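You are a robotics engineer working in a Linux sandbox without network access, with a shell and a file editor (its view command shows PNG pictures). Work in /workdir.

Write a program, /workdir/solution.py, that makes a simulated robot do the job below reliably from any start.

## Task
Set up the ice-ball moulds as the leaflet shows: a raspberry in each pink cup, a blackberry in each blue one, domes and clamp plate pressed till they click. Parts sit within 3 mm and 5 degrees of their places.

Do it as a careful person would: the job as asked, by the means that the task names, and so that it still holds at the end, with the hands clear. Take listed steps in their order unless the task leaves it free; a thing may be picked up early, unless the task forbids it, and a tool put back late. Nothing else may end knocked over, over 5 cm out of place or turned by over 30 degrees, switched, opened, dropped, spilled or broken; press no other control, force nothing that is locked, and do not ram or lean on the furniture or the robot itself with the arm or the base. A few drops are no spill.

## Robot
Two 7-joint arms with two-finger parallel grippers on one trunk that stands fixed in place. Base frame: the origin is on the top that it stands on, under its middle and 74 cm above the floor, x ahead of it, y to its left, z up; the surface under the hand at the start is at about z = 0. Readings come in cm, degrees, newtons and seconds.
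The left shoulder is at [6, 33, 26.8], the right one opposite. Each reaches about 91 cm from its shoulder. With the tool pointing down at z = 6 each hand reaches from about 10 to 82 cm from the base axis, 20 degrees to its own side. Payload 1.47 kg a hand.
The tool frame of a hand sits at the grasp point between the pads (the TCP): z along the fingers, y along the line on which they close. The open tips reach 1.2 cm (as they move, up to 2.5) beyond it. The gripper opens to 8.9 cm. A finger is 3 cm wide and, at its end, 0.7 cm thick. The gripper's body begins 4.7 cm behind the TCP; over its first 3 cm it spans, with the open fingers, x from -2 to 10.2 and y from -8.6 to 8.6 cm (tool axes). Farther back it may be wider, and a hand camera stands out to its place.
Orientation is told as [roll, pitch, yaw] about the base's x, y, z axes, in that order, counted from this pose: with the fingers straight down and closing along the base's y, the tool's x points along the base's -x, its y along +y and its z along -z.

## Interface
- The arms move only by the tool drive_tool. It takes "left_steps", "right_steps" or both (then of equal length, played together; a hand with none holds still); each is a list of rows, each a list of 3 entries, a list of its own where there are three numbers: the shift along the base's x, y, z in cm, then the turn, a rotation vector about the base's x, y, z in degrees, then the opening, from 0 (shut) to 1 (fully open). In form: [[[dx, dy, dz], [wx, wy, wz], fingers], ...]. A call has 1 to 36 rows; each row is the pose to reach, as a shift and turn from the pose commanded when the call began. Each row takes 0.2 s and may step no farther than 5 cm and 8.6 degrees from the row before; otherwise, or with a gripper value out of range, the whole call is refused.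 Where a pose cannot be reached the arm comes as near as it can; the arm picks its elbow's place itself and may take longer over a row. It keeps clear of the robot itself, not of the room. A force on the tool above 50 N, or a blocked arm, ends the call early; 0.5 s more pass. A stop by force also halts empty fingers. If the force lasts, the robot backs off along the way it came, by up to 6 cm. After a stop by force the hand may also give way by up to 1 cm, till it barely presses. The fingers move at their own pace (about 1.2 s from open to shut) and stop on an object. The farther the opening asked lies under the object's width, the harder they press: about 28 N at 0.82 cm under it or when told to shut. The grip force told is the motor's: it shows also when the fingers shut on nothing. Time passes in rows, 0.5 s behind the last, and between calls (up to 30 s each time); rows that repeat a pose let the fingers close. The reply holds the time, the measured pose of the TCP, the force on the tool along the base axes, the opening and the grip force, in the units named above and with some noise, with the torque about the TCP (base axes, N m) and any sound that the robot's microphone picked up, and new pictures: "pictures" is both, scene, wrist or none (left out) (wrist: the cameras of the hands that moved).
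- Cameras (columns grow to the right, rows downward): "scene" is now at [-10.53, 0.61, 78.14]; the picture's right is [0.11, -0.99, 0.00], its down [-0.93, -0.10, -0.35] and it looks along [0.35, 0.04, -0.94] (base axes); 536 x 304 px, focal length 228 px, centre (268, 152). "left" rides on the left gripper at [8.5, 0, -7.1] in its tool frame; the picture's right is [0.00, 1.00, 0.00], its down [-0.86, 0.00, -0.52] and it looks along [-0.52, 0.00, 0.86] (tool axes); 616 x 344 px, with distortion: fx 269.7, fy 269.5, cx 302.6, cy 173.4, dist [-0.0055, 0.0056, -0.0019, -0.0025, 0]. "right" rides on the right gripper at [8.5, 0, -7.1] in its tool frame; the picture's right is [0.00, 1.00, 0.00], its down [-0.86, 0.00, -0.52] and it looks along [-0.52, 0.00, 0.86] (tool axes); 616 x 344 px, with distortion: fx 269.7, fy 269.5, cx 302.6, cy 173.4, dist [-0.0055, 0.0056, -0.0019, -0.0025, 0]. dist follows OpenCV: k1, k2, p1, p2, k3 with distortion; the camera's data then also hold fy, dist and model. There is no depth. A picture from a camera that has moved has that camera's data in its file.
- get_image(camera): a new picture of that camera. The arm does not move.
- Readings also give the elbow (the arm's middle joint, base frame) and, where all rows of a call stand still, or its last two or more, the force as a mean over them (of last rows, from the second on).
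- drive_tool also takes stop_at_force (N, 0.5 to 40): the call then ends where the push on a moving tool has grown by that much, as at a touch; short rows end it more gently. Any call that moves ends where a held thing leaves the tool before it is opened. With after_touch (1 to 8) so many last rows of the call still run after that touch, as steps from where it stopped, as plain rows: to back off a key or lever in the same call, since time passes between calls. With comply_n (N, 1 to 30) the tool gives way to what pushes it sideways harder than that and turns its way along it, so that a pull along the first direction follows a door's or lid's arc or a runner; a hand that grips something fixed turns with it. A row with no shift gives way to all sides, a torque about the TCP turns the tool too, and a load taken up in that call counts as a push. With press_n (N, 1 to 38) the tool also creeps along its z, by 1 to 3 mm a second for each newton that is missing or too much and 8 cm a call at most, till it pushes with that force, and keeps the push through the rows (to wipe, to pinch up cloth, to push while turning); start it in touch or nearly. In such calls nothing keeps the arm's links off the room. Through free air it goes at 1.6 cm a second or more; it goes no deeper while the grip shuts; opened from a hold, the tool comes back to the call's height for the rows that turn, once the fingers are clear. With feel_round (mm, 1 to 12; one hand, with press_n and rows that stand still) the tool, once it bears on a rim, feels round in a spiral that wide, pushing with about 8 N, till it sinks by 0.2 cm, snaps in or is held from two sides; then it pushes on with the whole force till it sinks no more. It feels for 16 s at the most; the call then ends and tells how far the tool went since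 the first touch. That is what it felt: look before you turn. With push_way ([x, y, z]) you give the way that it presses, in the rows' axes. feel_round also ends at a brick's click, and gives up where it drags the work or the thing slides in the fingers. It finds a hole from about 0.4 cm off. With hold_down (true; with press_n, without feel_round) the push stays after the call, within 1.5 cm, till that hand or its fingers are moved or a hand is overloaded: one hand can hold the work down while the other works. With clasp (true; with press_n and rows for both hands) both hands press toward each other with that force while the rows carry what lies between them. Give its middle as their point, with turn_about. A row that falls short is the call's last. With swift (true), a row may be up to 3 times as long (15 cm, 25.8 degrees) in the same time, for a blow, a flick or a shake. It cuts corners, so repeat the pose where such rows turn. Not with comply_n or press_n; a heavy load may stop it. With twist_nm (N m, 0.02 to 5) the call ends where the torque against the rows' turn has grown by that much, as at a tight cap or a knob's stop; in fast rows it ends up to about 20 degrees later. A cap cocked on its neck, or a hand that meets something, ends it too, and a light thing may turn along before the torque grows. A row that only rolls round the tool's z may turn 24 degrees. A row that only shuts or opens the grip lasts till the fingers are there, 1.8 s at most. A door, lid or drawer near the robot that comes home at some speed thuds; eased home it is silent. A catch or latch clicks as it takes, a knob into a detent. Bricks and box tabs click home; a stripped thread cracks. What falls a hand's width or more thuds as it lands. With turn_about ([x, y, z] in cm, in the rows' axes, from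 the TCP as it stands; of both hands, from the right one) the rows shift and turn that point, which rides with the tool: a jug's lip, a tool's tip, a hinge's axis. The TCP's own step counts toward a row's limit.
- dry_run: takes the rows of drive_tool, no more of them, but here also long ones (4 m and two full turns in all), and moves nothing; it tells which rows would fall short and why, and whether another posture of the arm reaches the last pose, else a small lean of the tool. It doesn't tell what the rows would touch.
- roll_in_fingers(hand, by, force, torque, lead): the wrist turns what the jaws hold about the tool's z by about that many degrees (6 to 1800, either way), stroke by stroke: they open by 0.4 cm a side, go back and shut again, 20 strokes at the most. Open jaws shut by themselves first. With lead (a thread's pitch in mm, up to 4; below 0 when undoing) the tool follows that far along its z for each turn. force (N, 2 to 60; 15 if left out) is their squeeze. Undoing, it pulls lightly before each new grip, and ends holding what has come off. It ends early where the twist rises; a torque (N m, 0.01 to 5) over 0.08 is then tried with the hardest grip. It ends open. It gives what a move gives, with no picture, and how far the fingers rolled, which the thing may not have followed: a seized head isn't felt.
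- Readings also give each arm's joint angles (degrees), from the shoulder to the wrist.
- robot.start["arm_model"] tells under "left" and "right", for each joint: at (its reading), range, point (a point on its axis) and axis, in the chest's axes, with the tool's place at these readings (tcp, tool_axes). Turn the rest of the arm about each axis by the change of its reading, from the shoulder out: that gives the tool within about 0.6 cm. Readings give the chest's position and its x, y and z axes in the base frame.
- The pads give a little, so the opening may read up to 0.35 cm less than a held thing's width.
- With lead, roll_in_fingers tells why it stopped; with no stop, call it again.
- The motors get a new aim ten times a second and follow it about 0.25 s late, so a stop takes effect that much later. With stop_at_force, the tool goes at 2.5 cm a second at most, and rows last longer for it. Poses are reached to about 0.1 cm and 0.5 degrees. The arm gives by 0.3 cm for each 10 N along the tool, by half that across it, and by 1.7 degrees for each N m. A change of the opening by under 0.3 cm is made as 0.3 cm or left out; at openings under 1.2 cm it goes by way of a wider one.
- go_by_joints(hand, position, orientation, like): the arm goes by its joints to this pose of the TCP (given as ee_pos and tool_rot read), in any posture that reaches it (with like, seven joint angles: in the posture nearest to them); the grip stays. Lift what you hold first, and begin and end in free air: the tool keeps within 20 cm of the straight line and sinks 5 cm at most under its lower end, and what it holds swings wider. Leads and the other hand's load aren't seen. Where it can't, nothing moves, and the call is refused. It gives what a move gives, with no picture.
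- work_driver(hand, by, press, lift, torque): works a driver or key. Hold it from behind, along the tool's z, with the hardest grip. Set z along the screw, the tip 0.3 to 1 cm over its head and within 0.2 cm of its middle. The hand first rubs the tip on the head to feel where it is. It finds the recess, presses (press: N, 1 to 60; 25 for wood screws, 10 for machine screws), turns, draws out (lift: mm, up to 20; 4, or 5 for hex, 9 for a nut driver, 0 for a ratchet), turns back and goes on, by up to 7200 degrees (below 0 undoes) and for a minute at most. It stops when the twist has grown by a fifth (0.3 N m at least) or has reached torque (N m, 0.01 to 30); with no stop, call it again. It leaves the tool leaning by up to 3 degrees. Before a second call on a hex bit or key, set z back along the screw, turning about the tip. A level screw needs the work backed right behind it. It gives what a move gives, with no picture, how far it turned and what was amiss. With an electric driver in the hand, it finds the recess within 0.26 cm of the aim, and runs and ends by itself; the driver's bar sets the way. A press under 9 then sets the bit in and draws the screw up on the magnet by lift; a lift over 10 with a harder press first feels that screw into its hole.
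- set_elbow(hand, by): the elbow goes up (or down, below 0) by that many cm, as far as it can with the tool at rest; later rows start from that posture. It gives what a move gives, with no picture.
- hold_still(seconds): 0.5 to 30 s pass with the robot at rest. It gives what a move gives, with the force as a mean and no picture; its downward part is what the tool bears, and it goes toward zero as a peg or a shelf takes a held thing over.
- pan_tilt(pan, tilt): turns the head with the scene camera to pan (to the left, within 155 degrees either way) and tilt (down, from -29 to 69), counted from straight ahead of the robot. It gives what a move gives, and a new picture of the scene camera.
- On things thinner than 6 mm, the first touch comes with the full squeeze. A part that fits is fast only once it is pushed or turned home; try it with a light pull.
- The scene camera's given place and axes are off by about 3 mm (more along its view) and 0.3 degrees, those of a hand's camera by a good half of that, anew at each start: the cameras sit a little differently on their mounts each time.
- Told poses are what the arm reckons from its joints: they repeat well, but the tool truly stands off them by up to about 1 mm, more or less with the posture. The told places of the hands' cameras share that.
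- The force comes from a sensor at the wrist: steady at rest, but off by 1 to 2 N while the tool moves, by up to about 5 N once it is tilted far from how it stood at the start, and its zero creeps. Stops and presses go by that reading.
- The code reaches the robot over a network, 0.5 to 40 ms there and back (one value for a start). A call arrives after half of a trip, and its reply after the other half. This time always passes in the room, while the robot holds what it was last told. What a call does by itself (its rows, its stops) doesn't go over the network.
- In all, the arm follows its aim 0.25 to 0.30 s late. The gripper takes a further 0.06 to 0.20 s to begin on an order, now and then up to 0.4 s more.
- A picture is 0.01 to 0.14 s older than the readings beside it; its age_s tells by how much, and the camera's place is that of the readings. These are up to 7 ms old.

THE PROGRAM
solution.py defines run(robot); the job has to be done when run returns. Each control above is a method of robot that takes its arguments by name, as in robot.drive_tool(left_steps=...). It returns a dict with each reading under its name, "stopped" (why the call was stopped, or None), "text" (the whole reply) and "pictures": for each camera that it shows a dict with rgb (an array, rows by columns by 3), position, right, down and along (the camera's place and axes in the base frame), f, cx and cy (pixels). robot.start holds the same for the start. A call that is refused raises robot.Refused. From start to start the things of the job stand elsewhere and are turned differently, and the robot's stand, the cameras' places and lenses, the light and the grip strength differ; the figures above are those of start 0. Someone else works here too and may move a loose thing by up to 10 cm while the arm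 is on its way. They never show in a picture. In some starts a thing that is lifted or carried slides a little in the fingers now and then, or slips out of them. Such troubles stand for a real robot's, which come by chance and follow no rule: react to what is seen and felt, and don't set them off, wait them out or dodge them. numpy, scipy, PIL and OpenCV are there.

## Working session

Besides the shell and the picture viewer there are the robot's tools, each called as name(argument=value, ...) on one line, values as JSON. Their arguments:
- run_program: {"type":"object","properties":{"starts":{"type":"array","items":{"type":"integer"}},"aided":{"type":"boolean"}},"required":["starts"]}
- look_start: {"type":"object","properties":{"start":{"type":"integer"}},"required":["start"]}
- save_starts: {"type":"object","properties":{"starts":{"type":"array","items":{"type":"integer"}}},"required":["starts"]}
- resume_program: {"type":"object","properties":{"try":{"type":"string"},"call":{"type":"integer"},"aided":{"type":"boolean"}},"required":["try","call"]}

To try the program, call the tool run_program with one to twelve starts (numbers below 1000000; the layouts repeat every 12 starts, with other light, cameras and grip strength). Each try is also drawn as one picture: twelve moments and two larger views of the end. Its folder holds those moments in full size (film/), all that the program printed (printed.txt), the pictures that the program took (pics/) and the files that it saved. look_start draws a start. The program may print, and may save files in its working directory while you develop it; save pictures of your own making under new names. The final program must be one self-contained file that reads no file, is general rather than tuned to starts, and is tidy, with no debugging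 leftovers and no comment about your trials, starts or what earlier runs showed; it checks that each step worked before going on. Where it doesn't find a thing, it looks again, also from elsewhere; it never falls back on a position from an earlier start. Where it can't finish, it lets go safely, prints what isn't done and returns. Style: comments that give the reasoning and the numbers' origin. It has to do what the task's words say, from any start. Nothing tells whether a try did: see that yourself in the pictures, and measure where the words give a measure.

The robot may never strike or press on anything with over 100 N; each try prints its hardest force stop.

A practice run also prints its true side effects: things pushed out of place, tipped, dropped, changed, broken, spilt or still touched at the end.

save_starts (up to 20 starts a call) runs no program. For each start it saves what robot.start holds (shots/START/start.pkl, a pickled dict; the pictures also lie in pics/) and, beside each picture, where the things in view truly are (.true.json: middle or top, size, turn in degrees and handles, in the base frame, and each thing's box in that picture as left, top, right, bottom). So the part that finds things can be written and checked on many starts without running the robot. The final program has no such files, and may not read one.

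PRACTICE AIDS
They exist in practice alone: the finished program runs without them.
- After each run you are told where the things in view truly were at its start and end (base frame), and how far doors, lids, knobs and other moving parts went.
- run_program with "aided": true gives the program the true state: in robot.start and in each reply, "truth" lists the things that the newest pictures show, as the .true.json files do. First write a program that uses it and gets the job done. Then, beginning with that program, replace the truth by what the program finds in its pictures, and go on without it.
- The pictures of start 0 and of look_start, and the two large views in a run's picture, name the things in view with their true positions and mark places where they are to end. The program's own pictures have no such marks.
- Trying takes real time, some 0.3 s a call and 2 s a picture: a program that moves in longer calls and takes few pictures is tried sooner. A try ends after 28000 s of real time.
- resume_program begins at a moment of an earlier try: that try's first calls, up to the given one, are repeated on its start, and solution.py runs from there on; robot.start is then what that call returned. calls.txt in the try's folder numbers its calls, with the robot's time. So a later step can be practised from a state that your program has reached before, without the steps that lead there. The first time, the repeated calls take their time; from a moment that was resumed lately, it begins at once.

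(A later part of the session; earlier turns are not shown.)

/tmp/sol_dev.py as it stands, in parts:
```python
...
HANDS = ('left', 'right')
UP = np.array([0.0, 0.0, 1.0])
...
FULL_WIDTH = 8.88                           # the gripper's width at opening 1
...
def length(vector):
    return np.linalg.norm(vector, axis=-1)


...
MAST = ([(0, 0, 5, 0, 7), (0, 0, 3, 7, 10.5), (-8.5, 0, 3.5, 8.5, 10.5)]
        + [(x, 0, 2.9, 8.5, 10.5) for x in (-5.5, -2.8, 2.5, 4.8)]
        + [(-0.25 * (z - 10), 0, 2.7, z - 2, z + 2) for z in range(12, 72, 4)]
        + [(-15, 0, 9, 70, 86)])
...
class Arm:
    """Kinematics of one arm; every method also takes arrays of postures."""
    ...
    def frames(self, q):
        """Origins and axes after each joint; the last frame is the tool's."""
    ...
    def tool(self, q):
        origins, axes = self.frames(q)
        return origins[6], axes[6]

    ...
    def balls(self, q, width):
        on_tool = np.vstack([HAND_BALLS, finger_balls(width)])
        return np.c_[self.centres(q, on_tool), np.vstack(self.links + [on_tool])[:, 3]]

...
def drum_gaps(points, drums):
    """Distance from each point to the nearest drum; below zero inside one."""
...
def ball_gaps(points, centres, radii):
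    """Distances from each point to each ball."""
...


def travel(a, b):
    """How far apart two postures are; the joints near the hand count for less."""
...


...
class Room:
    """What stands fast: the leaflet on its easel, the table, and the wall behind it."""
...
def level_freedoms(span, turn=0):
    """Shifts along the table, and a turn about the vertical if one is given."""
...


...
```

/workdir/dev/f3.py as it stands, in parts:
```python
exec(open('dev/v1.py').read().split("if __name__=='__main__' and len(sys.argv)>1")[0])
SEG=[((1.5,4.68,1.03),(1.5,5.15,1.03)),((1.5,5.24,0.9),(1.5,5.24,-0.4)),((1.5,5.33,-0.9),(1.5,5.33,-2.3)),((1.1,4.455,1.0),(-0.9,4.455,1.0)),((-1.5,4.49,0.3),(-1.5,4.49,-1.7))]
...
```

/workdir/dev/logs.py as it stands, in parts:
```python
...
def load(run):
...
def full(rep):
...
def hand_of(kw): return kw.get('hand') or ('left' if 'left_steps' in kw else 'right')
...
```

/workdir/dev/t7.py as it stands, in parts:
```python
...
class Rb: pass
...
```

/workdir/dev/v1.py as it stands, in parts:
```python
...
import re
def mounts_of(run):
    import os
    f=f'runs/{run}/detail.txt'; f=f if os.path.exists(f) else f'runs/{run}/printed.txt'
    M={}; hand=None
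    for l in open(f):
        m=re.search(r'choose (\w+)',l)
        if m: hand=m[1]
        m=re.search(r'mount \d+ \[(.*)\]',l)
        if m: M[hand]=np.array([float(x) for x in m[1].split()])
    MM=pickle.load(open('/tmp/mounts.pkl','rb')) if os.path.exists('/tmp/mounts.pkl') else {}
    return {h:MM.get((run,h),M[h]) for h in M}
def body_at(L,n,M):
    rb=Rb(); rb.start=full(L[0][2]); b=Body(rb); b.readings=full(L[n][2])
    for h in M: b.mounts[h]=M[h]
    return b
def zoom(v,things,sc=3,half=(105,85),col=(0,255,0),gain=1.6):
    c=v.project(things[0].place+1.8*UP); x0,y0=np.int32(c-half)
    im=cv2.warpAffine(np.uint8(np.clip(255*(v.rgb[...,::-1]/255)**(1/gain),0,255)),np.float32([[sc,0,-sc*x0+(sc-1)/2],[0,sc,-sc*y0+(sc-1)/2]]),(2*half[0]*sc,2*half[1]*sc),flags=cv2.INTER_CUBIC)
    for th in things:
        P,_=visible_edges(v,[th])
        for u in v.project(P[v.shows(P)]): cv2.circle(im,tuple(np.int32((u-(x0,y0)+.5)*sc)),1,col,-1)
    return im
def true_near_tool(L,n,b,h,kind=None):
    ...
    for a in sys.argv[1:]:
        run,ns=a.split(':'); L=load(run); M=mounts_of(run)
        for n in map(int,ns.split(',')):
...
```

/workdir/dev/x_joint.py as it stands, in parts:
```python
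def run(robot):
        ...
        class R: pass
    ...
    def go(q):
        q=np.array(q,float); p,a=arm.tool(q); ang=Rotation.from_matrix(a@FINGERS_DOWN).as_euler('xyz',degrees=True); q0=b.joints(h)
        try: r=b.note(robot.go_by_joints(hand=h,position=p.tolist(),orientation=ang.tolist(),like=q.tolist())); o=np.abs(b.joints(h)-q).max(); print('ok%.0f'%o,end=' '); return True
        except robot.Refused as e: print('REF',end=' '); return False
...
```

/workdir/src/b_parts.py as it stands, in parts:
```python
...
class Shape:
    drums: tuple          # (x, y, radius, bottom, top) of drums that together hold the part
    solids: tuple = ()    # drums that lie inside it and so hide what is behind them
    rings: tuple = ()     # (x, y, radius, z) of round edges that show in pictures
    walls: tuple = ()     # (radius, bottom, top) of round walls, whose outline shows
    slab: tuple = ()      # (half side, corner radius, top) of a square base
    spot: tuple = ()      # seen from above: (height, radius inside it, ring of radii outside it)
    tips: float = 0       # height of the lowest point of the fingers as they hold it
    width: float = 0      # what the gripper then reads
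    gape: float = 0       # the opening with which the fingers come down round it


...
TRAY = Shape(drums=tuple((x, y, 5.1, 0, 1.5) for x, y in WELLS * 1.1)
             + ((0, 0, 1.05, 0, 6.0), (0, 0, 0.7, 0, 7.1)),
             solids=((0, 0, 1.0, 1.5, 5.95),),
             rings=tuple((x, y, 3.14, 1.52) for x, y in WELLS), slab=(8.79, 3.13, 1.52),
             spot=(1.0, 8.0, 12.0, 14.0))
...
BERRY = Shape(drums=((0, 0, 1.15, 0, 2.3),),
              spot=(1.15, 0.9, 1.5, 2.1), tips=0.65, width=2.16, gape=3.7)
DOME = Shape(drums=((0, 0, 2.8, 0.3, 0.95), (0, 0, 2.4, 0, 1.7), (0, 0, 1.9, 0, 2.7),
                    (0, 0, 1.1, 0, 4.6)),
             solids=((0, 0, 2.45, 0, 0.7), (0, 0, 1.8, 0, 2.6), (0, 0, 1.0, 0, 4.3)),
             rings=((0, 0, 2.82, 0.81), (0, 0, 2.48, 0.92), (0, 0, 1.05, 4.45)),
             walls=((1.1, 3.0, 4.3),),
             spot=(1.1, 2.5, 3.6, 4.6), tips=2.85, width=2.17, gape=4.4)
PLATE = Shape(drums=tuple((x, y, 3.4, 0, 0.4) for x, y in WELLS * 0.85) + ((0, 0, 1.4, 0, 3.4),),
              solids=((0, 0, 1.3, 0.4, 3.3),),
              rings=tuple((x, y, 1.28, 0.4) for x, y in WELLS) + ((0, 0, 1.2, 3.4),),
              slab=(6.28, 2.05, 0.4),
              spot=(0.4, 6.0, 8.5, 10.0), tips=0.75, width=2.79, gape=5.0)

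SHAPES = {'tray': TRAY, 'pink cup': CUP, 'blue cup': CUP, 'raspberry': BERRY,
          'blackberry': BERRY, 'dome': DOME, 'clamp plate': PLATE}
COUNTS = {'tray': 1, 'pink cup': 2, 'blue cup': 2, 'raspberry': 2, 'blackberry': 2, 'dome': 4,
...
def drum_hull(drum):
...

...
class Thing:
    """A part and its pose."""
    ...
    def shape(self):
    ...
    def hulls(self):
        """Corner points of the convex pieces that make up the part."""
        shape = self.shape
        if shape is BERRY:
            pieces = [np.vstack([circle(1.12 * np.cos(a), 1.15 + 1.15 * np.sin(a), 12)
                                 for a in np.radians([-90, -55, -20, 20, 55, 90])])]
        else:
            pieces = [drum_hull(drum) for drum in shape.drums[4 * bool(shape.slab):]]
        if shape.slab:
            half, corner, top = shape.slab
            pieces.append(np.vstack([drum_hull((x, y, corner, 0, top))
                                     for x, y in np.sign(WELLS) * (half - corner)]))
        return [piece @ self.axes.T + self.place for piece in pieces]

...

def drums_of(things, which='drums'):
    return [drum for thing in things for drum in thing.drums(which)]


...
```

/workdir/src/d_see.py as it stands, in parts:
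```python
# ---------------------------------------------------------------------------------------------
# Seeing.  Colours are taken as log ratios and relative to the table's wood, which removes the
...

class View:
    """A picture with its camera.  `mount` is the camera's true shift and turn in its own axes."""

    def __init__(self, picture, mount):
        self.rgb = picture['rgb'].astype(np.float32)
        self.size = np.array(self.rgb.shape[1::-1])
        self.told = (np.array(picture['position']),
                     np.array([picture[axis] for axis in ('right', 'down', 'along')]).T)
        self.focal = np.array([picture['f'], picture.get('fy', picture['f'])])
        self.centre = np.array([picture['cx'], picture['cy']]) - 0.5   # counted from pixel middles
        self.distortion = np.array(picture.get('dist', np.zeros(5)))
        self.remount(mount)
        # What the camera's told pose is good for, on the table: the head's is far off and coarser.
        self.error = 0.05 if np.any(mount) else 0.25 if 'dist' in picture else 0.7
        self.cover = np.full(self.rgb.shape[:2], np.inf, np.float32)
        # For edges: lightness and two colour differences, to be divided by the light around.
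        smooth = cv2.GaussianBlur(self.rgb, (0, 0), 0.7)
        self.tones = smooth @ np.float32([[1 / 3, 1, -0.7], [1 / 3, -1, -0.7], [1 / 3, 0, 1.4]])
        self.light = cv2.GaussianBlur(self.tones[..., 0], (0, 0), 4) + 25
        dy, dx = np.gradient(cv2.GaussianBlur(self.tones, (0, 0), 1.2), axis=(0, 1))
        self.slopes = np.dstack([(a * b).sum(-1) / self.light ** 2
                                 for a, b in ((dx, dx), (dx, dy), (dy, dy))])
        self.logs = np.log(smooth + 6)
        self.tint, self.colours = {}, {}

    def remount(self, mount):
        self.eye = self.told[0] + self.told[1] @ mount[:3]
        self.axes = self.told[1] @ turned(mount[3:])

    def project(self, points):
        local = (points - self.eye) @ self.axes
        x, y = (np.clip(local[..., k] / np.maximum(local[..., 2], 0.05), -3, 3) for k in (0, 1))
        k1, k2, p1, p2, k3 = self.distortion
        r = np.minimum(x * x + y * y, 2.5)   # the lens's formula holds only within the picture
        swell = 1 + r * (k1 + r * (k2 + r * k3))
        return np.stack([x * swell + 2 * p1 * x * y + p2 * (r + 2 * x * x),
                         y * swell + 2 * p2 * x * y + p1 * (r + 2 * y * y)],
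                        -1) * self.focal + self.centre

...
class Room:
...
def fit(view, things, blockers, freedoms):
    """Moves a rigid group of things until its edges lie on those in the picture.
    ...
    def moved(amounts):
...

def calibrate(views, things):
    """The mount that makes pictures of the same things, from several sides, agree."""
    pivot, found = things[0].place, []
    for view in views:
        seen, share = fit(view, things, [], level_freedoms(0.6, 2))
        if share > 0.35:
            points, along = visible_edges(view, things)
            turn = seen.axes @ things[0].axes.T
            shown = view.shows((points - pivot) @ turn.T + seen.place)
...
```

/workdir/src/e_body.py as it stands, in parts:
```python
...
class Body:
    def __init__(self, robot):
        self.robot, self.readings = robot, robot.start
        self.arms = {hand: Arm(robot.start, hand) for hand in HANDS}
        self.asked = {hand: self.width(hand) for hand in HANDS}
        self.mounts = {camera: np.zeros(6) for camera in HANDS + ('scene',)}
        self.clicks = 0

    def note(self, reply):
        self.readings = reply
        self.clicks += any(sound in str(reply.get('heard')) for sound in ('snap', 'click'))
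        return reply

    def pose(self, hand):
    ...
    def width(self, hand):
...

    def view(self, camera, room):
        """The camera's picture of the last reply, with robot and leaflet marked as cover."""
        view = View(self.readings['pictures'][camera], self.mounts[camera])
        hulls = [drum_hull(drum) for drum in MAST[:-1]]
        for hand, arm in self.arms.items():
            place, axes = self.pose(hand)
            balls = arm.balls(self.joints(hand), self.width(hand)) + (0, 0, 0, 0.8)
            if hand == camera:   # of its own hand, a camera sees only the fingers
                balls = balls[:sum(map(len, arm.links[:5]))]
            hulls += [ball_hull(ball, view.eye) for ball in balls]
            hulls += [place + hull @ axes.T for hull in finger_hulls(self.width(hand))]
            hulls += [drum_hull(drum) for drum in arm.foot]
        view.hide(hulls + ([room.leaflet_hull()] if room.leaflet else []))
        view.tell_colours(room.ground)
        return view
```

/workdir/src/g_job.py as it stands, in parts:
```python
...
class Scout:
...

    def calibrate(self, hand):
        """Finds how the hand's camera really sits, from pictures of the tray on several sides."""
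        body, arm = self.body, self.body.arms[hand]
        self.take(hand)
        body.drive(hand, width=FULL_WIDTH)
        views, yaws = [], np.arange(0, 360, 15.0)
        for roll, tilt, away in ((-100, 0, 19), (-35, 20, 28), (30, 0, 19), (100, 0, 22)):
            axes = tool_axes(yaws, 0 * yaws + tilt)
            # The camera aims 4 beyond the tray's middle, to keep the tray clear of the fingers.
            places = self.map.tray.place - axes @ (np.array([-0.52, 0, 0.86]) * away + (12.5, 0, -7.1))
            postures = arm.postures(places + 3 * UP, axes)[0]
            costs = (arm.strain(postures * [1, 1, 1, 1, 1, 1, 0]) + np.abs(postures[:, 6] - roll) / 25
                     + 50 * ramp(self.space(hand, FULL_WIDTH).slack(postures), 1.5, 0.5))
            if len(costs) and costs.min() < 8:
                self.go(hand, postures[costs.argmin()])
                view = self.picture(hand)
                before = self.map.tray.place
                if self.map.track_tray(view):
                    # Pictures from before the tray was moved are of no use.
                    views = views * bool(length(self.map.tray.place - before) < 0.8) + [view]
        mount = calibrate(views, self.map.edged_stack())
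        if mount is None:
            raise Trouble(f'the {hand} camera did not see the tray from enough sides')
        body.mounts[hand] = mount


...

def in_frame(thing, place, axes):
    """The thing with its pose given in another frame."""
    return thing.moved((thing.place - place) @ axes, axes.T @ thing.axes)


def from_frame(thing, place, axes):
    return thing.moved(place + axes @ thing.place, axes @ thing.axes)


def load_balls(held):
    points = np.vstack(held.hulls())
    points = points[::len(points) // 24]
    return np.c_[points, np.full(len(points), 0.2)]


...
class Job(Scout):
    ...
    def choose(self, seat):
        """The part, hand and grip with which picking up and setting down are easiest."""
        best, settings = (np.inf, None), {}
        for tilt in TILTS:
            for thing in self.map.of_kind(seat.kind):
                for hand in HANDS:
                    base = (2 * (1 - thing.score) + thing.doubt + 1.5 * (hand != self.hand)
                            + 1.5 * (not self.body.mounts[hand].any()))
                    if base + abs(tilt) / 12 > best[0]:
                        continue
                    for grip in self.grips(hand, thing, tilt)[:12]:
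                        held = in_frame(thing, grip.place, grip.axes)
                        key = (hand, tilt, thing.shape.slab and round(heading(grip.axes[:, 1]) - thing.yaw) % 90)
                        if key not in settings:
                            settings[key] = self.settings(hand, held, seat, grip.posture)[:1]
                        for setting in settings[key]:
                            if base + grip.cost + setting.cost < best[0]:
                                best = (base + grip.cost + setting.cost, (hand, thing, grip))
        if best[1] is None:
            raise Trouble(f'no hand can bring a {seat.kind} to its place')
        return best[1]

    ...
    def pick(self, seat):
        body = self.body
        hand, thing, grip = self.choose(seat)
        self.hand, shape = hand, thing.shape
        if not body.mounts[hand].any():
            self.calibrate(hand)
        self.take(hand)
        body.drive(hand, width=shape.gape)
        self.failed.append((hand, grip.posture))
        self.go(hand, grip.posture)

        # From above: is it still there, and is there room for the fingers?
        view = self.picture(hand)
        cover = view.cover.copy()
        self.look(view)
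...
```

```bash
cd /workdir
python3 - <<'E'
p='src/b_parts.py'; s=open(p).read()
s=s.replace("""    slab: tuple = ()      # (half""","""    lines: tuple = ()     # (from, to) of straight edges, each with a twin at -y
    slab: tuple = ()      # (half""")
s=s.replace("""
SHAPES = {'tray': TRAY,""","""# The fully open fingers, in the tool frame: the tip, the outer side in two steps, and the pad.
FINGERS = Shape(drums=(), lines=(((1.5, 4.68, 1.03), (1.5, 5.15, 1.03)),
                                 ((1.5, 5.24, 0.9), (1.5, 5.24, -0.4)),
                                 ((1.5, 5.33, -0.9), (1.5, 5.33, -2.3)),
                                 ((1.1, 4.455, 1.0), (-0.9, 4.455, 1.0)),
                                 ((-1.5, 4.49, 0.3), (-1.5, 4.49, -1.7))))

SHAPES = {'tray': TRAY,""").replace("'dome': DOME, 'clamp plate': PLATE}","'dome': DOME, 'clamp plate': PLATE, 'fingers': FINGERS}")
s=s.replace("""        if shape is BERRY:
            frame =""","""        for ends in shape.lines:
            for start, end in (np.array(ends), np.multiply(ends, (1, -1, 1))):
                points.append(np.linspace(start, end, 8))
                along.append(np.tile((end - start) / length(end - start), (8, 1)))
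        if shape is BERRY:
            frame =""")
s=s.replace("""def drums_of(""","""def in_frame(thing, place, axes):
    \"\"\"The thing with its pose given in another frame.\"\"\"
    return thing.moved((thing.place - place) @ axes, axes.T @ thing.axes)


def from_frame(thing, place, axes):
    return thing.moved(place + axes @ thing.place, axes @ thing.axes)


def drums_of(""")
open(p,'w').write(s)

p='src/d_see.py'; s=open(p).read()
a=s.index('class View:'); b=s.index('        self.cover = np.full')
s=s[:a]+'''def told_pose(picture):
    return (np.array(picture['position']),
            np.array([picture[axis] for axis in ('right', 'down', 'along')]).T)


class View:
    """A picture, and the place and axes of the camera that took it."""

    def __init__(self, picture, eye, axes, error):
        """`error` is how far off the camera's pose may put a thing on the table."""
        self.eye, self.axes, self.error = eye, axes, error
        self.rgb = picture['rgb'].astype(np.float32)
        self.size = np.array(self.rgb.shape[1::-1])
        self.focal = np.array([picture['f'], picture.get('fy', picture['f'])])
        self.centre = np.array([picture['cx'], picture['cy']]) - 0.5   # counted from pixel middles
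        self.distortion = np.array(picture.get('dist', np.zeros(5)))
'''+s[b:]
a=s.index('    def remount('); b=s.index('    def project(')
s=s[:a]+s[b:]
s=s[:s.index('def calibrate(views')]
open(p,'w').write(s)

p='src/e_body.py'; s=open(p).read()
s=s.replace("""        self.mounts = {camera: np.zeros(6) for camera in HANDS + ('scene',)}
        self.clicks = 0
""","""        self.clicks = 0
        # Each hand's camera: its place and axes in the tool frame, and how surely that is known.
        self.mounts, self.sureness = {}, {hand: 0 for hand in HANDS}
        for hand in HANDS:
            (place, tool), (eye, axes) = self.pose(hand), told_pose(robot.start['pictures'][hand])
            self.mounts[hand] = (eye - place) @ tool, tool.T @ axes
""")
a=s.index('    def view(self, camera')
b=s.index("        hulls = [drum_hull(drum) for drum in MAST[:-1]]")
s=s[:a]+'''    def hand_view(self, hand):
        """The hand camera's picture of the last reply.

        The camera sits some 2 mm off its told place, which is all the play that a cup has in its
        well.  The open fingers, whose place is known, show where it really sits.
        """
        (place, tool), (eye, axes) = self.pose(hand), self.mounts[hand]
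        view = View(self.readings['pictures'][hand], place + tool @ eye, tool @ axes, 0.1)
        if self.width(hand) > FULL_WIDTH - 0.05 and self.sureness[hand] < 0.9:
            fingers, share = fit(view, [Thing('fingers', place, tool)], [], 0.6 * np.eye(6)[:3])
            if share > max(self.sureness[hand], 0.5):
                view.eye = view.eye + place - fingers.place
                self.mounts[hand], self.sureness[hand] = ((view.eye - place) @ tool, axes), share
        return view

    def view(self, camera, room):
        """The camera's picture of the last reply, with robot and leaflet marked as cover."""
        if camera in HANDS:
            view = self.hand_view(camera)
        else:
            picture = self.readings['pictures'][camera]
            view = View(picture, *told_pose(picture), 0.7)
'''+s[b:]
open(p,'w').write(s)

p='src/g_job.py'; s=open(p).read()
a=s.index('    def calibrate(self, hand):'); b=s.index('# ------',a)
s=s[:a].rstrip()+'\n\n\n'+s[b:]
a=s.index('def in_frame('); b=s.index('def load_balls(')
s=s[:a]+s[b:]
s=s.replace("""1.5 * (hand != self.hand)
                            + 1.5 * (not self.body.mounts[hand].any()))""","1.5 * (hand != self.hand))")
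s=s.replace("""        if not body.mounts[hand].any():
            self.calibrate(hand)
""","")
open(p,'w').write(s)

p='dev/v1.py'; s=open(p).read()
a=s.index('def mounts_of'); b=s.index('def zoom')
s=s[:a]+'''_B={}
def body_at(L,n):
    if id(L) not in _B:
        rb=Rb(); rb.start=full(L[0][2]); b=Body(rb); _B[id(L)]=(b,L)
        for h in HANDS: b.hand_view(h)
    b=_B[id(L)][0]; b.readings=full(L[n][2]); return b
'''+s[b:]
s=s.replace("; M=mounts_of(run)","").replace("body_at(L,n,M)","body_at(L,n)")
open(p,'w').write(s)
E
cat > dev/f5.py <<'E'
exec(open('dev/t7.py').read().split("if __name__")[0])
o=[]
for s in range(32):
    rb=Rb(); rb.start=st=pickle.load(open(f'shots/{s}/start.pkl','rb')); b=Body(rb)
    for h in HANDS: b.hand_view(h); o.append(np.r_[b.mounts[h][0],b.sureness[h]])
o=np.array(o); print(o.mean(0).round(2),o.std(0).round(2),np.sort(o[:,3]).round(2)[:12]); print(o[[0,1,2,3,18,19]].round(2))
E
time python3 dev/f5.py
```

```text
[ 8.54  0.01 -7.13  0.99] [0.14 0.1  0.19 0.02] [0.85 0.95 0.95 0.96 0.96 0.96 0.96 0.96 0.98 0.98 0.98 0.98]
[[ 8.38  0.08 -7.    1.  ]
 [ 8.39  0.01 -7.09  1.  ]
 [ 8.72  0.09 -7.22  0.98]
 [ 8.53  0.17 -6.91  1.  ]
 [ 8.39  0.12 -7.27  0.96]
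 [ 8.46 -0.01 -7.08  0.98]]
real	0m3.179s
user	0m2.829s
sys	0m0.536s
```

```bash
cd /workdir && cat > dev/h2.py <<'E'
"""pick sequences on logs: above / between / gripped / carried"""
exec(open('dev/v1.py').read().split("if __name__=='__main__' and len(sys.argv)>1")[0])
def picks(L):
    """yield (hand, kind, [above, between, grip, later...])"""
    P=[(n,hand_of(kw),r) for n,(name,kw,r) in enumerate(L) if not isinstance(r,str) and name=='drive_tool' and kw.get('pictures')=='wrist']
    for i,(n,h,r) in enumerate(P):
        if i>1 and r[h+'_finger_force']>8 and P[i-1][2][h+'_finger_force']<8 and P[i-2][1]==h and r[h+'_gripper_width']>1:
            seq=[P[i-2][0],P[i-1][0],n]
            for m,hh,rr in P[i+1:]:
                if hh!=h or rr[h+'_finger_force']<8: break
                seq.append(m)
            yield h,seq
if __name__=='__main__':
  res={}
  for run in sys.argv[1:]:
    L=load(run)
    for h,seq in picks(L):
        b=body_at(L,seq[1]); P,A=b.pose(h); t,th=true_near_tool(L,seq[1],b,h); th.place[2]=0
        if th.shape is BERRY or length(th.place-P)>6.5: continue
        out=[]
        for n in seq[:3]:
            v=body_at(L,n).view(h,Room()); f,sh=fit(v,[out[0][0] if out else th],[],level_freedoms(.5,3*bool(th.shape.slab))); out.append((f,sh))
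        e=[np.r_[((f.place-g.place)@A)[:2]/(length(A[:2,0]),1),f.yaw-g.yaw,sh] for (f,sh),g in zip(out,[th,out[0][0],out[0][0]])]
        e[2][1]=((out[2][0].place-P)@A)[1]
        res.setdefault((th.kind.split()[-1],round(np.degrees(np.arccos(-A[2,2])))),[]).append(np.concatenate(e))
  for k,a in sorted(res.items()): print(k,len(a),'\n  mean',np.mean(a,0).round(2),'\n  std ',np.std(a,0).round(2))
E
time python3 dev/h2.py 021_start{0,1,3,5,6,7,8,9,10,11}
```

```text
('cup', 0) 22 
  mean [-0.03 -0.    0.    0.86 -0.08 -0.03  0.    0.55 -0.1  -0.01  0.    0.56] 
  std  [0.05 0.04 0.   0.05 0.06 0.05 0.   0.07 0.05 0.02 0.   0.07]
('cup', 15) 12 
  mean [-0.02  0.04  0.    0.84 -0.05 -0.01  0.    0.61 -0.09  0.01  0.    0.61] 
  std  [0.05 0.03 0.   0.07 0.07 0.03 0.   0.11 0.1  0.04 0.   0.11]
('cup', 45) 2 
  mean [ 0.    0.01  0.    0.76 -0.05  0.01  0.    0.92 -0.04 -0.02  0.    0.9 ] 
  std  [0.1  0.09 0.   0.14 0.02 0.05 0.   0.08 0.02 0.   0.   0.1 ]
('dome', 0) 22 
  mean [-0.04  0.01  0.    0.89 -0.07 -0.01  0.    0.66 -0.05  0.01  0.    0.67] 
  std  [0.05 0.05 0.   0.03 0.07 0.03 0.   0.06 0.07 0.02 0.   0.07]
('dome', 15) 4 
  mean [-0.03  0.    0.    0.88 -0.02 -0.02  0.    0.64 -0.02 -0.    0.    0.62] 
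  std  [0.03 0.01 0.   0.03 0.12 0.03 0.   0.03 0.13 0.03 0.   0.06]
('dome', 30) 1 
  mean [-0.02  0.    0.    0.89 -0.07  0.03  0.    0.85 -0.07 -0.05  0.    0.85] 
  std  [0. 0. 0. 0. 0. 0. 0. 0. 0. 0. 0. 0.]
('dome', 45) 1 
  mean [ 0.1  -0.08  0.    0.96 -0.12  0.01  0.    0.7  -0.11  0.06  0.    0.85] 
  std  [0. 0. 0. 0. 0. 0. 0. 0. 0. 0. 0. 0.]
('plate', 0) 8 
  mean [-0.03 -0.02  0.02  0.89  0.    0.    0.01  0.57 -0.    0.04  0.08  0.62] 
  std  [0.05 0.04 0.31 0.06 0.02 0.03 0.07 0.14 0.03 0.07 0.25 0.1 ]
('plate', 15) 1 
  mean [ 0.05  0.09 -0.53  0.97 -0.03 -0.01 -0.13  0.88 -0.04  0.01 -0.13  0.87] 
  std  [0. 0. 0. 0. 0. 0. 0. 0. 0. 0. 0. 0.]
real	0m15.440s
user	0m14.980s
sys	0m0.517s
```

```bash
cd /workdir && cat > dev/h1.py <<'E'
"""in-hand fits on logs: absolute and differential against truth"""
exec(open('dev/h2.py').read().split("if __name__=='__main__':\n  res")[0])
def free(part,A,k=1):
    f=[np.r_[0.4*k*A[:,0],0,0,0],np.r_[0.5*k*A[:,2],0,0,0],np.r_[0,0,0,6*k*A[:,1]]]
    return f+[np.r_[0,0,0,4*k*UP]]*bool(part.shape.slab)
def pitch(h,h0): return Rotation.from_matrix(h.axes@h0.axes.T).as_rotvec(degrees=True)
import os
def data(runs):
    """cached: per pick (run, kind, held, [(n, picture, eye, axes, cover, P, A, truth)])"""
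    for run in runs:
        L=load(run)
        for h,seq in picks(L):
            b=body_at(L,seq[1]); P,A=b.pose(h); t,th=true_near_tool(L,seq[1],b,h); th.place[2]=0
            if th.shape is BERRY or length(th.place-P)>6.5: continue
            th=fit(body_at(L,seq[0]).view(h,Room()),[th],[],level_freedoms(.5,3*bool(th.shape.slab)))[0]
            held=in_frame(th,*body_at(L,seq[2]).pose(h)); held.place[1]=0; V=[]
            for n in seq[2:7]:
                b=body_at(L,n); V.append((n,b.view(h,Room()),*b.pose(h),true_near_tool(L,n,b,h,th.kind)[0]))
            yield run,held,V
def report(run,held,V,measure,res):
    n0,v0,P0,A0,t0=V[0]; mid0=(t0['centre']-P0)@A0; line=[]; hh=t0['size'][2]/2
    for (n,v,P,A,t),(now,sh) in zip(V[1:],measure(held,V)):
        d=now.place+hh*now.axes[:,2]-held.place-hh*held.axes[:,2]; dt=(t['centre']-P)@A-mid0
        tl=np.degrees(np.arccos(min(1,(A@now.axes)[2,2]))); e=d-dt; res.setdefault(held.kind.split()[-1],[]).append([e[0],e[2],tl-t.get('tilt',0),sh])
        if max(abs(d).max(),abs(dt).max())>0.16 or abs(pitch(now,held)).max()>2 or t.get('tilt',0)>1: line.append(f"#{n} ({d[0]:.2f},{d[2]:.2f},p{pitch(now,held)[1]:.1f},y{pitch(now,held)[2]:.0f}) {sh:.2f} T({dt[0]:.2f},{dt[2]:.2f},{t.get('tilt',0)})")
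    if line: print(run[4:],held.kind[:4],*line[:3])
def plain(held,V):
    n,v,P,A,t=V[0]; ref=in_frame(fit(v,[from_frame(held,P,A)],[],free(held,A,.3))[0],P,A)
    for n,v,P,A,t in V[1:]:
        f,sh=fit(v,[from_frame(ref,P,A)],[],free(held,A)); now=in_frame(f,P,A); R=now.axes@ref.axes.T
        yield held.moved(now.place+R@(held.place-ref.place),R@held.axes),sh
def main(measure):
    res={}
    for run,held,V in data(sys.argv[1:]): report(run,held,V,measure,res)
    for k,a in res.items(): print(k,len(a),'med',np.median(a,0).round(2),'rms',np.sqrt(np.mean(np.square(a),0)).round(2),'min share',np.min(a,0)[-1].round(2))
if __name__=='__main__': main(plain)
E
time python3 dev/h1.py 021_start{0,1,3,5,7,9} 2>&1 | cut -c1-200
```

```text
start0 pink #37 (-0.09,0.17,p-0.6,y-0) 0.64 T(-0.01,0.02,0)
start0 dome #254 (-0.08,0.12,p3.8,y-0) 0.81 T(-0.02,0.00,0) #257 (-0.11,0.19,p7.3,y0) 0.71 T(-0.02,-0.03,0)
start0 dome #279 (-0.12,0.22,p7.0,y-0) 0.69 T(-0.02,0.03,0) #282 (-0.00,-0.02,p-2.7,y0) 0.90 T(-0.01,-0.01,0)
start0 dome #301 (-0.01,0.02,p2.2,y-0) 0.80 T(0.03,-0.07,0) #304 (0.18,-0.12,p1.0,y0) 0.75 T(-0.03,-0.04,0)
start0 dome #328 (-0.07,0.08,p3.6,y-0) 0.71 T(0.07,-0.11,1) #331 (0.24,-0.21,p-3.3,y-0) 0.68 T(0.05,-0.07,0)
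start0 clam #363 (-0.06,0.30,p-0.7,y5) 0.41 T(-0.02,0.18,0) #366 (0.07,0.19,p-0.5,y6) 0.43 T(0.06,0.26,0) #370 (0.20,0.46,p-3.6,y5) 0.31 T(-0.02,0.26,0)
start3 pink #92 (-0.32,0.23,p-1.4,y-0) 0.68 T(0.03,0.00,0) #95 (-0.31,0.23,p-1.3,y0) 0.72 T(0.07,-0.01,0) #99 (-0.31,0.22,p-1.3,y0) 0.70 T(0.05,-0.05,0)
start3 dome #377 (-0.07,0.11,p3.1,y-0) 0.75 T(-0.10,0.03,0) #380 (0.21,-0.15,p-5.5,y-0) 0.72 T(-0.00,0.02,0)
start3 dome #399 (-0.05,0.06,p3.3,y-0) 0.72 T(0.12,0.02,0) #402 (0.29,-0.27,p-5.1,y-0) 0.70 T(0.10,0.03,0)
start3 dome #424 (0.21,-0.15,p-1.8,y-0) 0.69 T(-0.03,-0.02,0)
start3 dome #452 (0.00,0.10,p-2.8,y0) 0.76 T(0.04,0.04,0)
start3 clam #476 (0.03,0.20,p-0.1,y4) 0.91 T(-0.03,0.13,0) #479 (0.04,0.20,p-0.1,y4) 0.92 T(0.01,0.14,0) #483 (0.03,0.20,p-0.1,y4) 0.92 T(-0.02,0.20,0)
start5 blue #62 (-0.13,0.37,p1.4,y0) 0.63 T(-0.17,0.15,1) #66 (-0.13,0.37,p1.4,y0) 0.61 T(-0.20,0.20,0) #70 (-0.13,0.40,p0.2,y-0) 0.64 T(-0.10,0.16,1)
start5 pink #104 (-0.19,0.29,p9.2,y-0) 0.80 T(-0.02,-0.04,0) #107 (-0.30,0.30,p6.0,y-0) 0.82 T(0.01,-0.08,0)
start5 dome #313 (-0.08,0.08,p3.5,y-0) 0.74 T(-0.07,-0.02,0) #316 (0.24,-0.09,p-6.7,y0) 0.78 T(-0.01,0.01,0)
start5 dome #335 (0.27,-0.21,p-6.1,y0) 0.67 T(-0.04,0.02,0) #338 (0.27,-0.24,p-4.4,y-0) 0.75 T(-0.01,-0.00,0)
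start5 dome #362 (-0.07,0.12,p4.7,y0) 0.78 T(0.04,0.00,0) #365 (0.20,-0.14,p0.0,y-0) 0.76 T(0.04,-0.01,0)
start5 dome #384 (0.09,-0.37,p6.0,y0) 0.70 T(0.07,0.03,0) #387 (0.14,-0.41,p6.0,y-0) 0.69 T(0.07,0.00,0)
start9 pink #38 (0.13,0.01,p-3.1,y-0) 0.58 T(0.14,-0.05,2) #41 (0.25,-0.14,p-2.1,y-0) 0.62 T(0.15,-0.04,2)
start9 pink #220 (-0.12,0.24,p-0.1,y0) 0.83 T(-0.17,0.24,0)
start9 blue #258 (-0.14,-0.06,p0.2,y0) 1.00 T(-0.12,0.05,4) #261 (-0.13,-0.05,p0.8,y0) 1.00 T(-0.10,0.04,4)
start9 dome #429 (0.22,-0.19,p-1.4,y-0) 0.66 T(-0.10,-0.10,0) #433 (0.20,-0.19,p-1.2,y0) 0.66 T(-0.09,-0.04,1)
start9 dome #491 (0.24,-0.22,p-1.9,y0) 0.66 T(0.00,0.01,0)
start9 dome #524 (0.18,-0.02,p-4.7,y0) 0.75 T(-0.07,-0.04,0) #527 (0.12,0.03,p-5.1,y0) 0.71 T(0.01,-0.07,0)
cup 54 med [-0.    0.05  0.63  0.7 ] rms [0.13 0.12 1.85 0.71] min share 0.54
dome 33 med [ 0.11 -0.01  3.    0.71] rms [0.17 0.17 3.96 0.72] min share 0.64
plate 14 med [0.05 0.   0.31 0.86] rms [0.09 0.08 1.03 0.78] min share 0.31
real	0m12.668s
user	0m12.418s
sys	0m0.443s
```

```bash
cd /workdir && python3 dev/logs.py 021_start0 show 347 351 | cut -c1-260; python3 dev/logs.py 021_start9 show 546 549| cut -c1-260; grep -h "left the tool" runs/02*/printed.txt runs/01*/printed.txt | cut -c1-220 | head -20; python3 - <<'E'
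import pickle,numpy as np
L=pickle.load(open('/workdir/runs/021_start1/log.pkl','rb'))
print({k:(v if k not in('pictures','truth') else '..') for k,v in L[35][2].items()})
M=np.array([r['right_moment'] for n,k,r in L[22:35] if not isinstance(r,str)]); print(M)
E
```

```text
347 drive r t572.6 rows 4 d[0. 0. 0.] ask 1.89 {} -> [32.53, -28.31, 3.18] F [0.3, 0.8, 1.4] w 2.79 23.1  
348 drive r t573.4 rows 1 d[0. 0. 0.] ask 1.89 {'pictures': 'wrist'} -> [32.53, -28.32, 3.18] F [-0.2, 0.9, 1.5] w 2.79 23.6  
349 drive r t575.5 rows 7 d[-0.04  0.06  9.34] ask 1.89 {} -> [32.53, -28.28, 12.63] F [-0.1, 0.7, 1.1] w 2.75 0.5 thud 
350 go_by r t576.1  {} -> [32.52, -28.28, 12.62] F [-0.2, 0.8, 1.0] w 1.87 0.1  stopped (right hand): the held thing left the tool; the commanded pose
351 pan_t r t577.2  {'pan': 0, 'tilt': 66} -> [32.53, -28.28, 12.62] F [-0.1, 0.8, 0.9] w 1.87 0.0  
546 drive r t858.4 rows 4 d[0. 0. 0.] ask 1.89 {} -> [64.39, -35.3, 3.25] F [0.4, -0.3, 0.3] w 2.8 22.8  
547 drive r t859.2 rows 1 d[0. 0. 0.] ask 1.89 {'pictures': 'wrist'} -> [64.39, -35.3, 3.25] F [-0.1, -0.2, 0.9] w 2.8 23.4  
548 drive r t861.4 rows 7 d[-0.04 -0.11  9.23] ask 1.89 {} -> [64.34, -35.42, 12.49] F [0.4, -0.3, 0.1] w 1.89 0.1  stopped in row 7 (right hand): the held thing left the tool; the comma
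549 pan_t r t862.5  {'pan': 0, 'tilt': 66} -> [64.35, -35.42, 12.49] F [0.4, -0.4, 0.1] w 1.89 0.0  
   #350 go_by  [32.52, -28.28, 12.62] F [-0.2, 0.8, 1.0] w 1.87 stopped=stopped (right hand): the held thing left the tool; the commanded pose is now the measured posture off [-63. -36.   1.  34.   1.   3.  57.]
   #264 drive  [10.74, 17.65, 3.83] F [0.3, 0.1, 0.0] w 2.33 stopped=stopped in row 4 (right hand): the held thing left the tool; the commanded pose is now the
   #548 drive  [64.34, -35.42, 12.49] F [0.4, -0.3, 0.1] w 1.89 stopped=stopped in row 7 (right hand): the held thing left the tool; the commanded pose is now the
   #124 drive  [32.74, 40.83, 6.94] F [-0.4, 0.0, -0.7] w 1.92 stopped=stopped in row 3 (left hand): the held thing left the tool; the commanded pose is now the 
   #133 drive  [29.94, 45.56, 3.84] F [-0.4, -0.2, -0.2] w 2.28 stopped=stopped in row 4 (left hand): the held thing left the tool; the commanded pose is now the 
3.70x1: 0.8s 3.72 0.0  | 2.10x4: 1.5s 2.13 0.1  | 2.70x2: 1.2s 2.73 0.0  | 2.02x4: 1.5s 2.07 1.3  | 2.62x2: 1.2s 2.55 0.0  | 1.94x4: 1.7s 2.04 2.5 stopped in row 4 (left hand): the held thing left the tool; 
{'stopped': "stopped in row 4 (right hand): the force on the tool changed by as much as was asked; the commanded pose now lies on the row's line, as far along as the tool got", 'text': "time_s: 63.0\nleft_ee_pos: [-6.21, 66.59, 38.95]\nleft_tool_rot: [0.1, 0.1, -69.9]\nleft_ft_force: [0.0, 0.1, 0.2]\nleft_moment: [0.0, 0.0, 0.0]\nleft_gripper_width: 8.87\nleft_finger_force: 0.0\nleft_joint angles: [-106.3, -22.1, -2.8, 112.2, -0.9, 89.8, 1.1]\nleft_elbow: [7.49, 26.99, 55.89]\nright_ee_pos: [40.49, -9.35, 4.97]\nright_tool_rot: [-0.1, -0.1, 171.3]\nright_ft_force: [0.7, -0.2, -0.3]\nright_moment: [0.0, 0.07, 0.0]\nright_gripper_width: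 5.8\nright_finger_force: 22.5\nright_joint angles: [39.9, 9.1, -5.3, 139.6, 1.8, 31.3, 41.8]\nright_elbow: [13.8, -27.12, 54.89]\nright joints allow a turn about the tool's z of: [140.0, -220.0]\nchest position: [0.01, 0.0, 26.8]\nchest axes: [[1.0, 0.0, 0.0], [0.0, 1.0, 0.0], [0.0, 0.0, 1.0]]\nhead pan, tilt: [0.0, 66.0]\nstopped in row 4 (right hand): the force on the tool changed by as much as was asked; the commanded pose now lies on the row's line, as far along as the tool got", 'time_s': 63.0, 'left_ee_pos': [-6.21, 66.59, 38.95], 'left_tool_rot': [0.1, 0.1, -69.9], 'left_ft_force': [0.0, 0.1, 0.2], 'left_moment': [0.0, 0.0, 0.0], 'left_gripper_width': 8.87, 'left_finger_force': 0.0, 'left_joint angles': [-106.3, -22.1, -2.8, 112.2, -0.9, 89.8, 1.1], 'left_elbow': [7.49, 26.99, 55.89], 'right_ee_pos': [40.49, -9.35, 4.97], 'right_tool_rot': [-0.1, -0.1, 171.3], 'right_ft_force': [0.7, -0.2, -0.3], 'right_moment': [0.0, 0.07, 0.0], 'right_gripper_width': 5.8, 'right_finger_force': 22.5, 'right_joint angles': [39.9, 9.1, -5.3, 139.6, 1.8, 31.3, 41.8], 'right_elbow': [13.8, -27.12, 54.89], "right joints allow a turn about the tool's z of": [140.0, -220.0], 'chest position': [0.01, 0.0, 26.8], 'chest axes': [[1.0, 0.0, 0.0], [0.0, 1.0, 0.0], [0.0, 0.0, 1.0]], 'head pan, tilt': [0.0, 66.0], 'stopped in row 4 (right hand)': "the force on the tool changed by as much as was asked; the commanded pose now lies on the row's line, as far along as the tool got", 'truth': '..', 'pictures': '..'}
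[[ 0.04  0.05  0.  ]
 [-0.06  0.01  0.01]
 [ 0.05  0.06  0.01]
 [ 0.04  0.04  0.01]
 [ 0.02  0.07  0.01]
 [ 0.02  0.07  0.  ]
 [ 0.03  0.03  0.  ]
 [-0.05  0.03  0.01]
 [-0.05  0.02  0.01]
 [-0.05  0.05  0.01]
 [ 0.    0.04  0.01]
 [-0.01  0.04  0.01]
 [ 0.    0.06  0.01]]
```

```bash
cd /workdir
cat > dev/r2.py <<'E'
exec(open('dev/logs.py').read().split("if __name__=='__main__' and")[0])
np.set_printoptions(linewidth=200,suppress=True)
N=0
for run in sys.argv[1:]:
    L=load(run); last=L[0][2]; arms={h:Arm(L[0][2],h) for h in HANDS}
    for n,(name,kw,r) in enumerate(L):
        if name=='go_by_joints':
            N+=1; h=kw['hand']; a=np.array(last[h+'_joint angles']); g=np.array(kw['like'])
            if not isinstance(r,str) and not r['stopped'] and travel(np.array(r[h+'_joint angles']),g)>8:
                q=np.array(r[h+'_joint angles']); print(run[4:],n,h[0],'from',a.round(),'like',g.round(),'off',(q-g).round(),'elbow',length(arms[h].frames(q)[0][2]-arms[h].frames(g)[0][2]).round(1))
        if not isinstance(r,str):
            for k in r:
                if 'reach' in k or 'short' in k:
                    h=hand_of(kw); q=np.array(r[h+'_joint angles']); a=arms[h]; B=a.balls(q,r[h+'_gripper_width']); G=np.repeat(np.arange(7),[len(x) for x in a.links]+[len(B)-sum(map(len,a.links))])
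                    D=ball_gaps(B[:,:3],B[:,:3],B[:,3])-B[:,3:]; D[G[:,None]-G<3]=99; i,j=np.unravel_index(D.argmin(),D.shape)
                    print(run[4:],n,'SHORT',k[:60],str(r[k])[:110],q.round(),'own gap',D.min().round(1),G[i],G[j],'mast',(drum_gaps(B[:,:3],MAST)-B[:,3]).min().round(1))
            if 'left_ee_pos' in r: last=r
print(N)
E
python3 dev/r2.py 021_start{0,1,3,5,6,7,8,9,10,11} | cut -c1-330 | head -50
```

```text
start0 65 r from [ 66.   5.   4. 134.  -2.  26.   5.] like [ 54.   1.  31. 136.  -7.  39.  -9.] off [ 18.  -0. -18.   0.   0.  -0.  -0.] elbow 0.1
start0 104 SHORT left hand out of reach, approached as far as the arm can row 19 (row 19: the arm would meet the robot's body; short by 0.4 cm and 0.0 degrees) [-24. -14. -32. 167. 163. -26. -25.] own gap 2.5 6 0 mast 20.7
start0 300 r from [ 43. -28.   1. 158.   1.  51.  -1.] like [ 79.   6.   0. 123.   0.  50.  13.] off [-9.  0.  9.  0. -2. -0.  1.] elbow 0.5
start0 378 r from [ 28.   6.  45. 130.  -6.  47. -19.] like [119.   2. -48. 124.   7.  52. -30.] off [-11.  -0.  11.   0.  -1.  -0.   1.] elbow 0.2
start0 379 r from [108.   2. -37. 124.   6.  52. -29.] like [117.   6. -45. 130.   5.  46. -27.] off [-9. -1.  9.  0. -2. -0.  1.] elbow 0.5
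start1 21 r from [ 37. -14.   3. 145.   1.  48. 100.] like [ 69.  -1.   0. 136.   0.  45.  -6.] off [-7.  0.  7.  0.  0. -0. -0.] elbow 0.1
start1 45 r from [ 39.  -2.  -5. 137.  -0.  45.  44.] like [ 81.  -2. -46. 137.  -2.  45.  45.] off [-11.   0.  10.   0.   1.  -0.  -0.] elbow 0.2
start1 77 r from [ -9.  -3.  44. 137.   3.  45.  41.] like [-26.   3.  51. 123. -16.  42.  39.] off [ 13.  -0. -13.  -0.   1.   0.  -1.] elbow 0.4
start1 123 r from [144.  21. -99. 124.  34.  44. -25.] like [ 65.  -0. -24. 132.   7.  45. -83.] off [ 7. -0. -7.  0.  0. -0. -0.] elbow 0.0
start3 199 SHORT right hand out of reach, approached as far as the arm can row 13 (row 13: the arm would meet the robot's body; short by 0.3 cm and 0.0 degrees) [   0.   10.   -7.  150. -163.  -50.    9.] own gap 3.7 6 0 mast 20.0
start3 205 r from [   0.    4.   -8.  144. -167.  -61.   13.] like [ 15.   4.  -4. 143. -83. -61.   7.] off [-8.  0.  8. -0. -1.  1.  1.] elbow 0.3
start3 207 r from [ 28.   5.   2. 142.  -0. -61.   0.] like [ 44.   6.   5. 142.  84. -62.  -6.] off [-6.  0.  7.  0. -0. -1.  0.] elbow 0.3
start3 208 r from [ 38.   6.  12. 142.  83. -62.  -6.] like [ 61.   6.   8. 141. 167. -62. -12.] off [-9.  0. 10.  0. -1. -0.  2.] elbow 0.4
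start3 211 SHORT right hand out of reach, approached as far as the arm can row 19 (row 19: the arm would meet the robot's body; short by 0.6 cm and 0.0 degrees) [ 52.  14.  17. 151. 161. -46.  -4.] own gap 3.0 6 0 mast 8.7
start3 252 r from [ 12.  -8.   1. 119.   0.  69.   7.] like [ 91.   7.  -0. 127.   0.  47.  16.] off [-7. -0.  7.  0. -1. -0.  1.] elbow 0.4
start3 300 r from [ 77.  13.   4. 118.  19.  49.  84.] like [ 37.  -1.  -0. 134.  -2.  62.  -5.] off [ 11.  -0. -11.   0.  -0.  -0.   0.] elbow 0.1
start3 356 r from [ 41. -50.   1. 115.   1. 120.  34.] like [ 20. -72. -11. 121.  -9.  82.  15.] off [-76.  12.   6.  -4.  51.  20. -51.] elbow 31.0
start3 464 l from [-13. -46.   7. 116.  -6. 106.   2.] like [-116.  -64.    5.   76.   11.   74.    8.] off [ 21.   4.  11.  -0. -28.   1.  16.] elbow 7.8
start5 36 l from [ 52.   6.  42. 129.  -6.  46.  -6.] like [ 66.   0.  18. 132. -29.  41.  -3.] off [-18.   0.  18.  -0.  -0.   0.  -0.] elbow 0.1
start5 272 r from [ 70.  17.   6. 112.  15.  56.  67.] like [ 89.   4.  -8. 126. -18.  44. -53.] off [-9. -0.  9. -0. -1.  0.  0.] elbow 0.3
start6 44 l from [ 38.  -8.   1. 144.   0.  44. -14.] like [ 11.  -1.   0. 136.   0.  45.  26.] off [ 10.   0. -11.  -0.  -0.   0.   0.] elbow 0.1
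start6 283 l from [ 19. -22.   9. 122.  -0.  42. -32.] like [ 56. -62.  19. 133.  -1.  33. -76.] off [ 17.  29.   5. -35. 145. -85. 209.] elbow 15.1
start6 381 r from [ 76.   9.   4. 125.  10.  33. 147.] like [ 75.   5. -11. 111. -22.  52. -82.] off [-6. -0.  7. -0. -1.  0.  1.] elbow 0.3
start7 33 l from [ 59.  -6.   5. 143.   0.  43.  34.] like [ 64.  -5.  -0. 137.  -0.  48.  94.] off [-9.  0.  9. -0.  1.  0. -1.] elbow 0.4
start7 56 l from [ 60.   7.   1. 126.  -0.  47.  -7.] like [ 28.  -4.  -7. 123.   3.  55.   9.] off [ 10.  -0. -10.   0.  -0.  -0.   0.] elbow 0.4
start7 65 l from [ 28.  12.   1. 120.   0.  48.  14.] like [ 53.  -4.  -0. 139.  -0.  44.  91.] off [-11.   0.  11.  -0.   1.   0.  -1.] elbow 0.4
start8 51 l from [ -2.  -8.  -1. 144.  -0.  44.  -3.] like [ 26.  -2.   0. 138.   0.  45.  37.] off [-15.  -0.  15.   0.   1.   0.  -1.] elbow 0.3
start8 161 l from [-14.  20.  -0. 108.   0.  52. -44.] like [ 26.  -2.   0. 138.   0.  44.  -8.] off [-7.  0.  7. -0.  0.  0. -0.] elbow 0.1
start9 29 r from [ 51. -28.   3. 158.   1.  51.  98.] like [ 76.   3.   1. 129.   5.  63.  14.] off [-6.  0.  6.  0. -0. -0.  0.] elbow 0.2
start9 229 r from [ 89. -50.   1. 115.   1. 120. -44.] like [149. -50.   0. 115.   0. 120. 160.] off [-9. -0.  3.  0.  2. -0. -6.] elbow 3.3
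start9 240 r from [151. -21.  18.  99. -49.  73. 148.] like [139. -48.  46.  97. -64.  80. 142.] off [ 6.  5.  1. -0. -6.  5.  2.] elbow 2.9
start9 256 r from [   3.  -13.   14.  147. -111.  -30.   36.] like [ -36.   -0.   -4.  156. -123.  -60.   20.] off [ 14.   0. -14.   0.   0.   0.  -0.] elbow 0.1
start9 468 l from [-104.  -22.   -0.  112.   -0.   90.    0.] like [-21. -75. -31.  96. -20.  58. -61.] off [-66.  44. -11.  -4.  86.  26. -48.] elbow 27.2
start10 5 l from [  18.   21.   24.   74.   -8.   87. -139.] like [-23.  -0.  12.  93.  -4.  88. -70.] off [ 8. -0. -8.  0.  0. -0.  0.] elbow 0.1
start11 18 l from [ 24. -10.   0. 146.   0.  43.  23.] like [ 24.  -7.  -0. 139.  -0.  48.  99.] off [-7. -0.  7.  0.  1. -0. -1.] elbow 0.4
start11 29 l from [-38.   3.  -3. 131.   0.  46.   4.] like [ 30.  -1.   0. 136.   0.  45. -33.] off [-30.  -0.  30.  -0.   1.   0.  -0.] elbow 0.3
start11 249 l from [ 35.  -3.  -5. 136.  -1.  47.  -4.] like [ 70.   1.   0. 130.  -0.  49.  -5.] off [-17.   0.  16.   0.  -1.  -0.   1.] elbow 0.2
860
```

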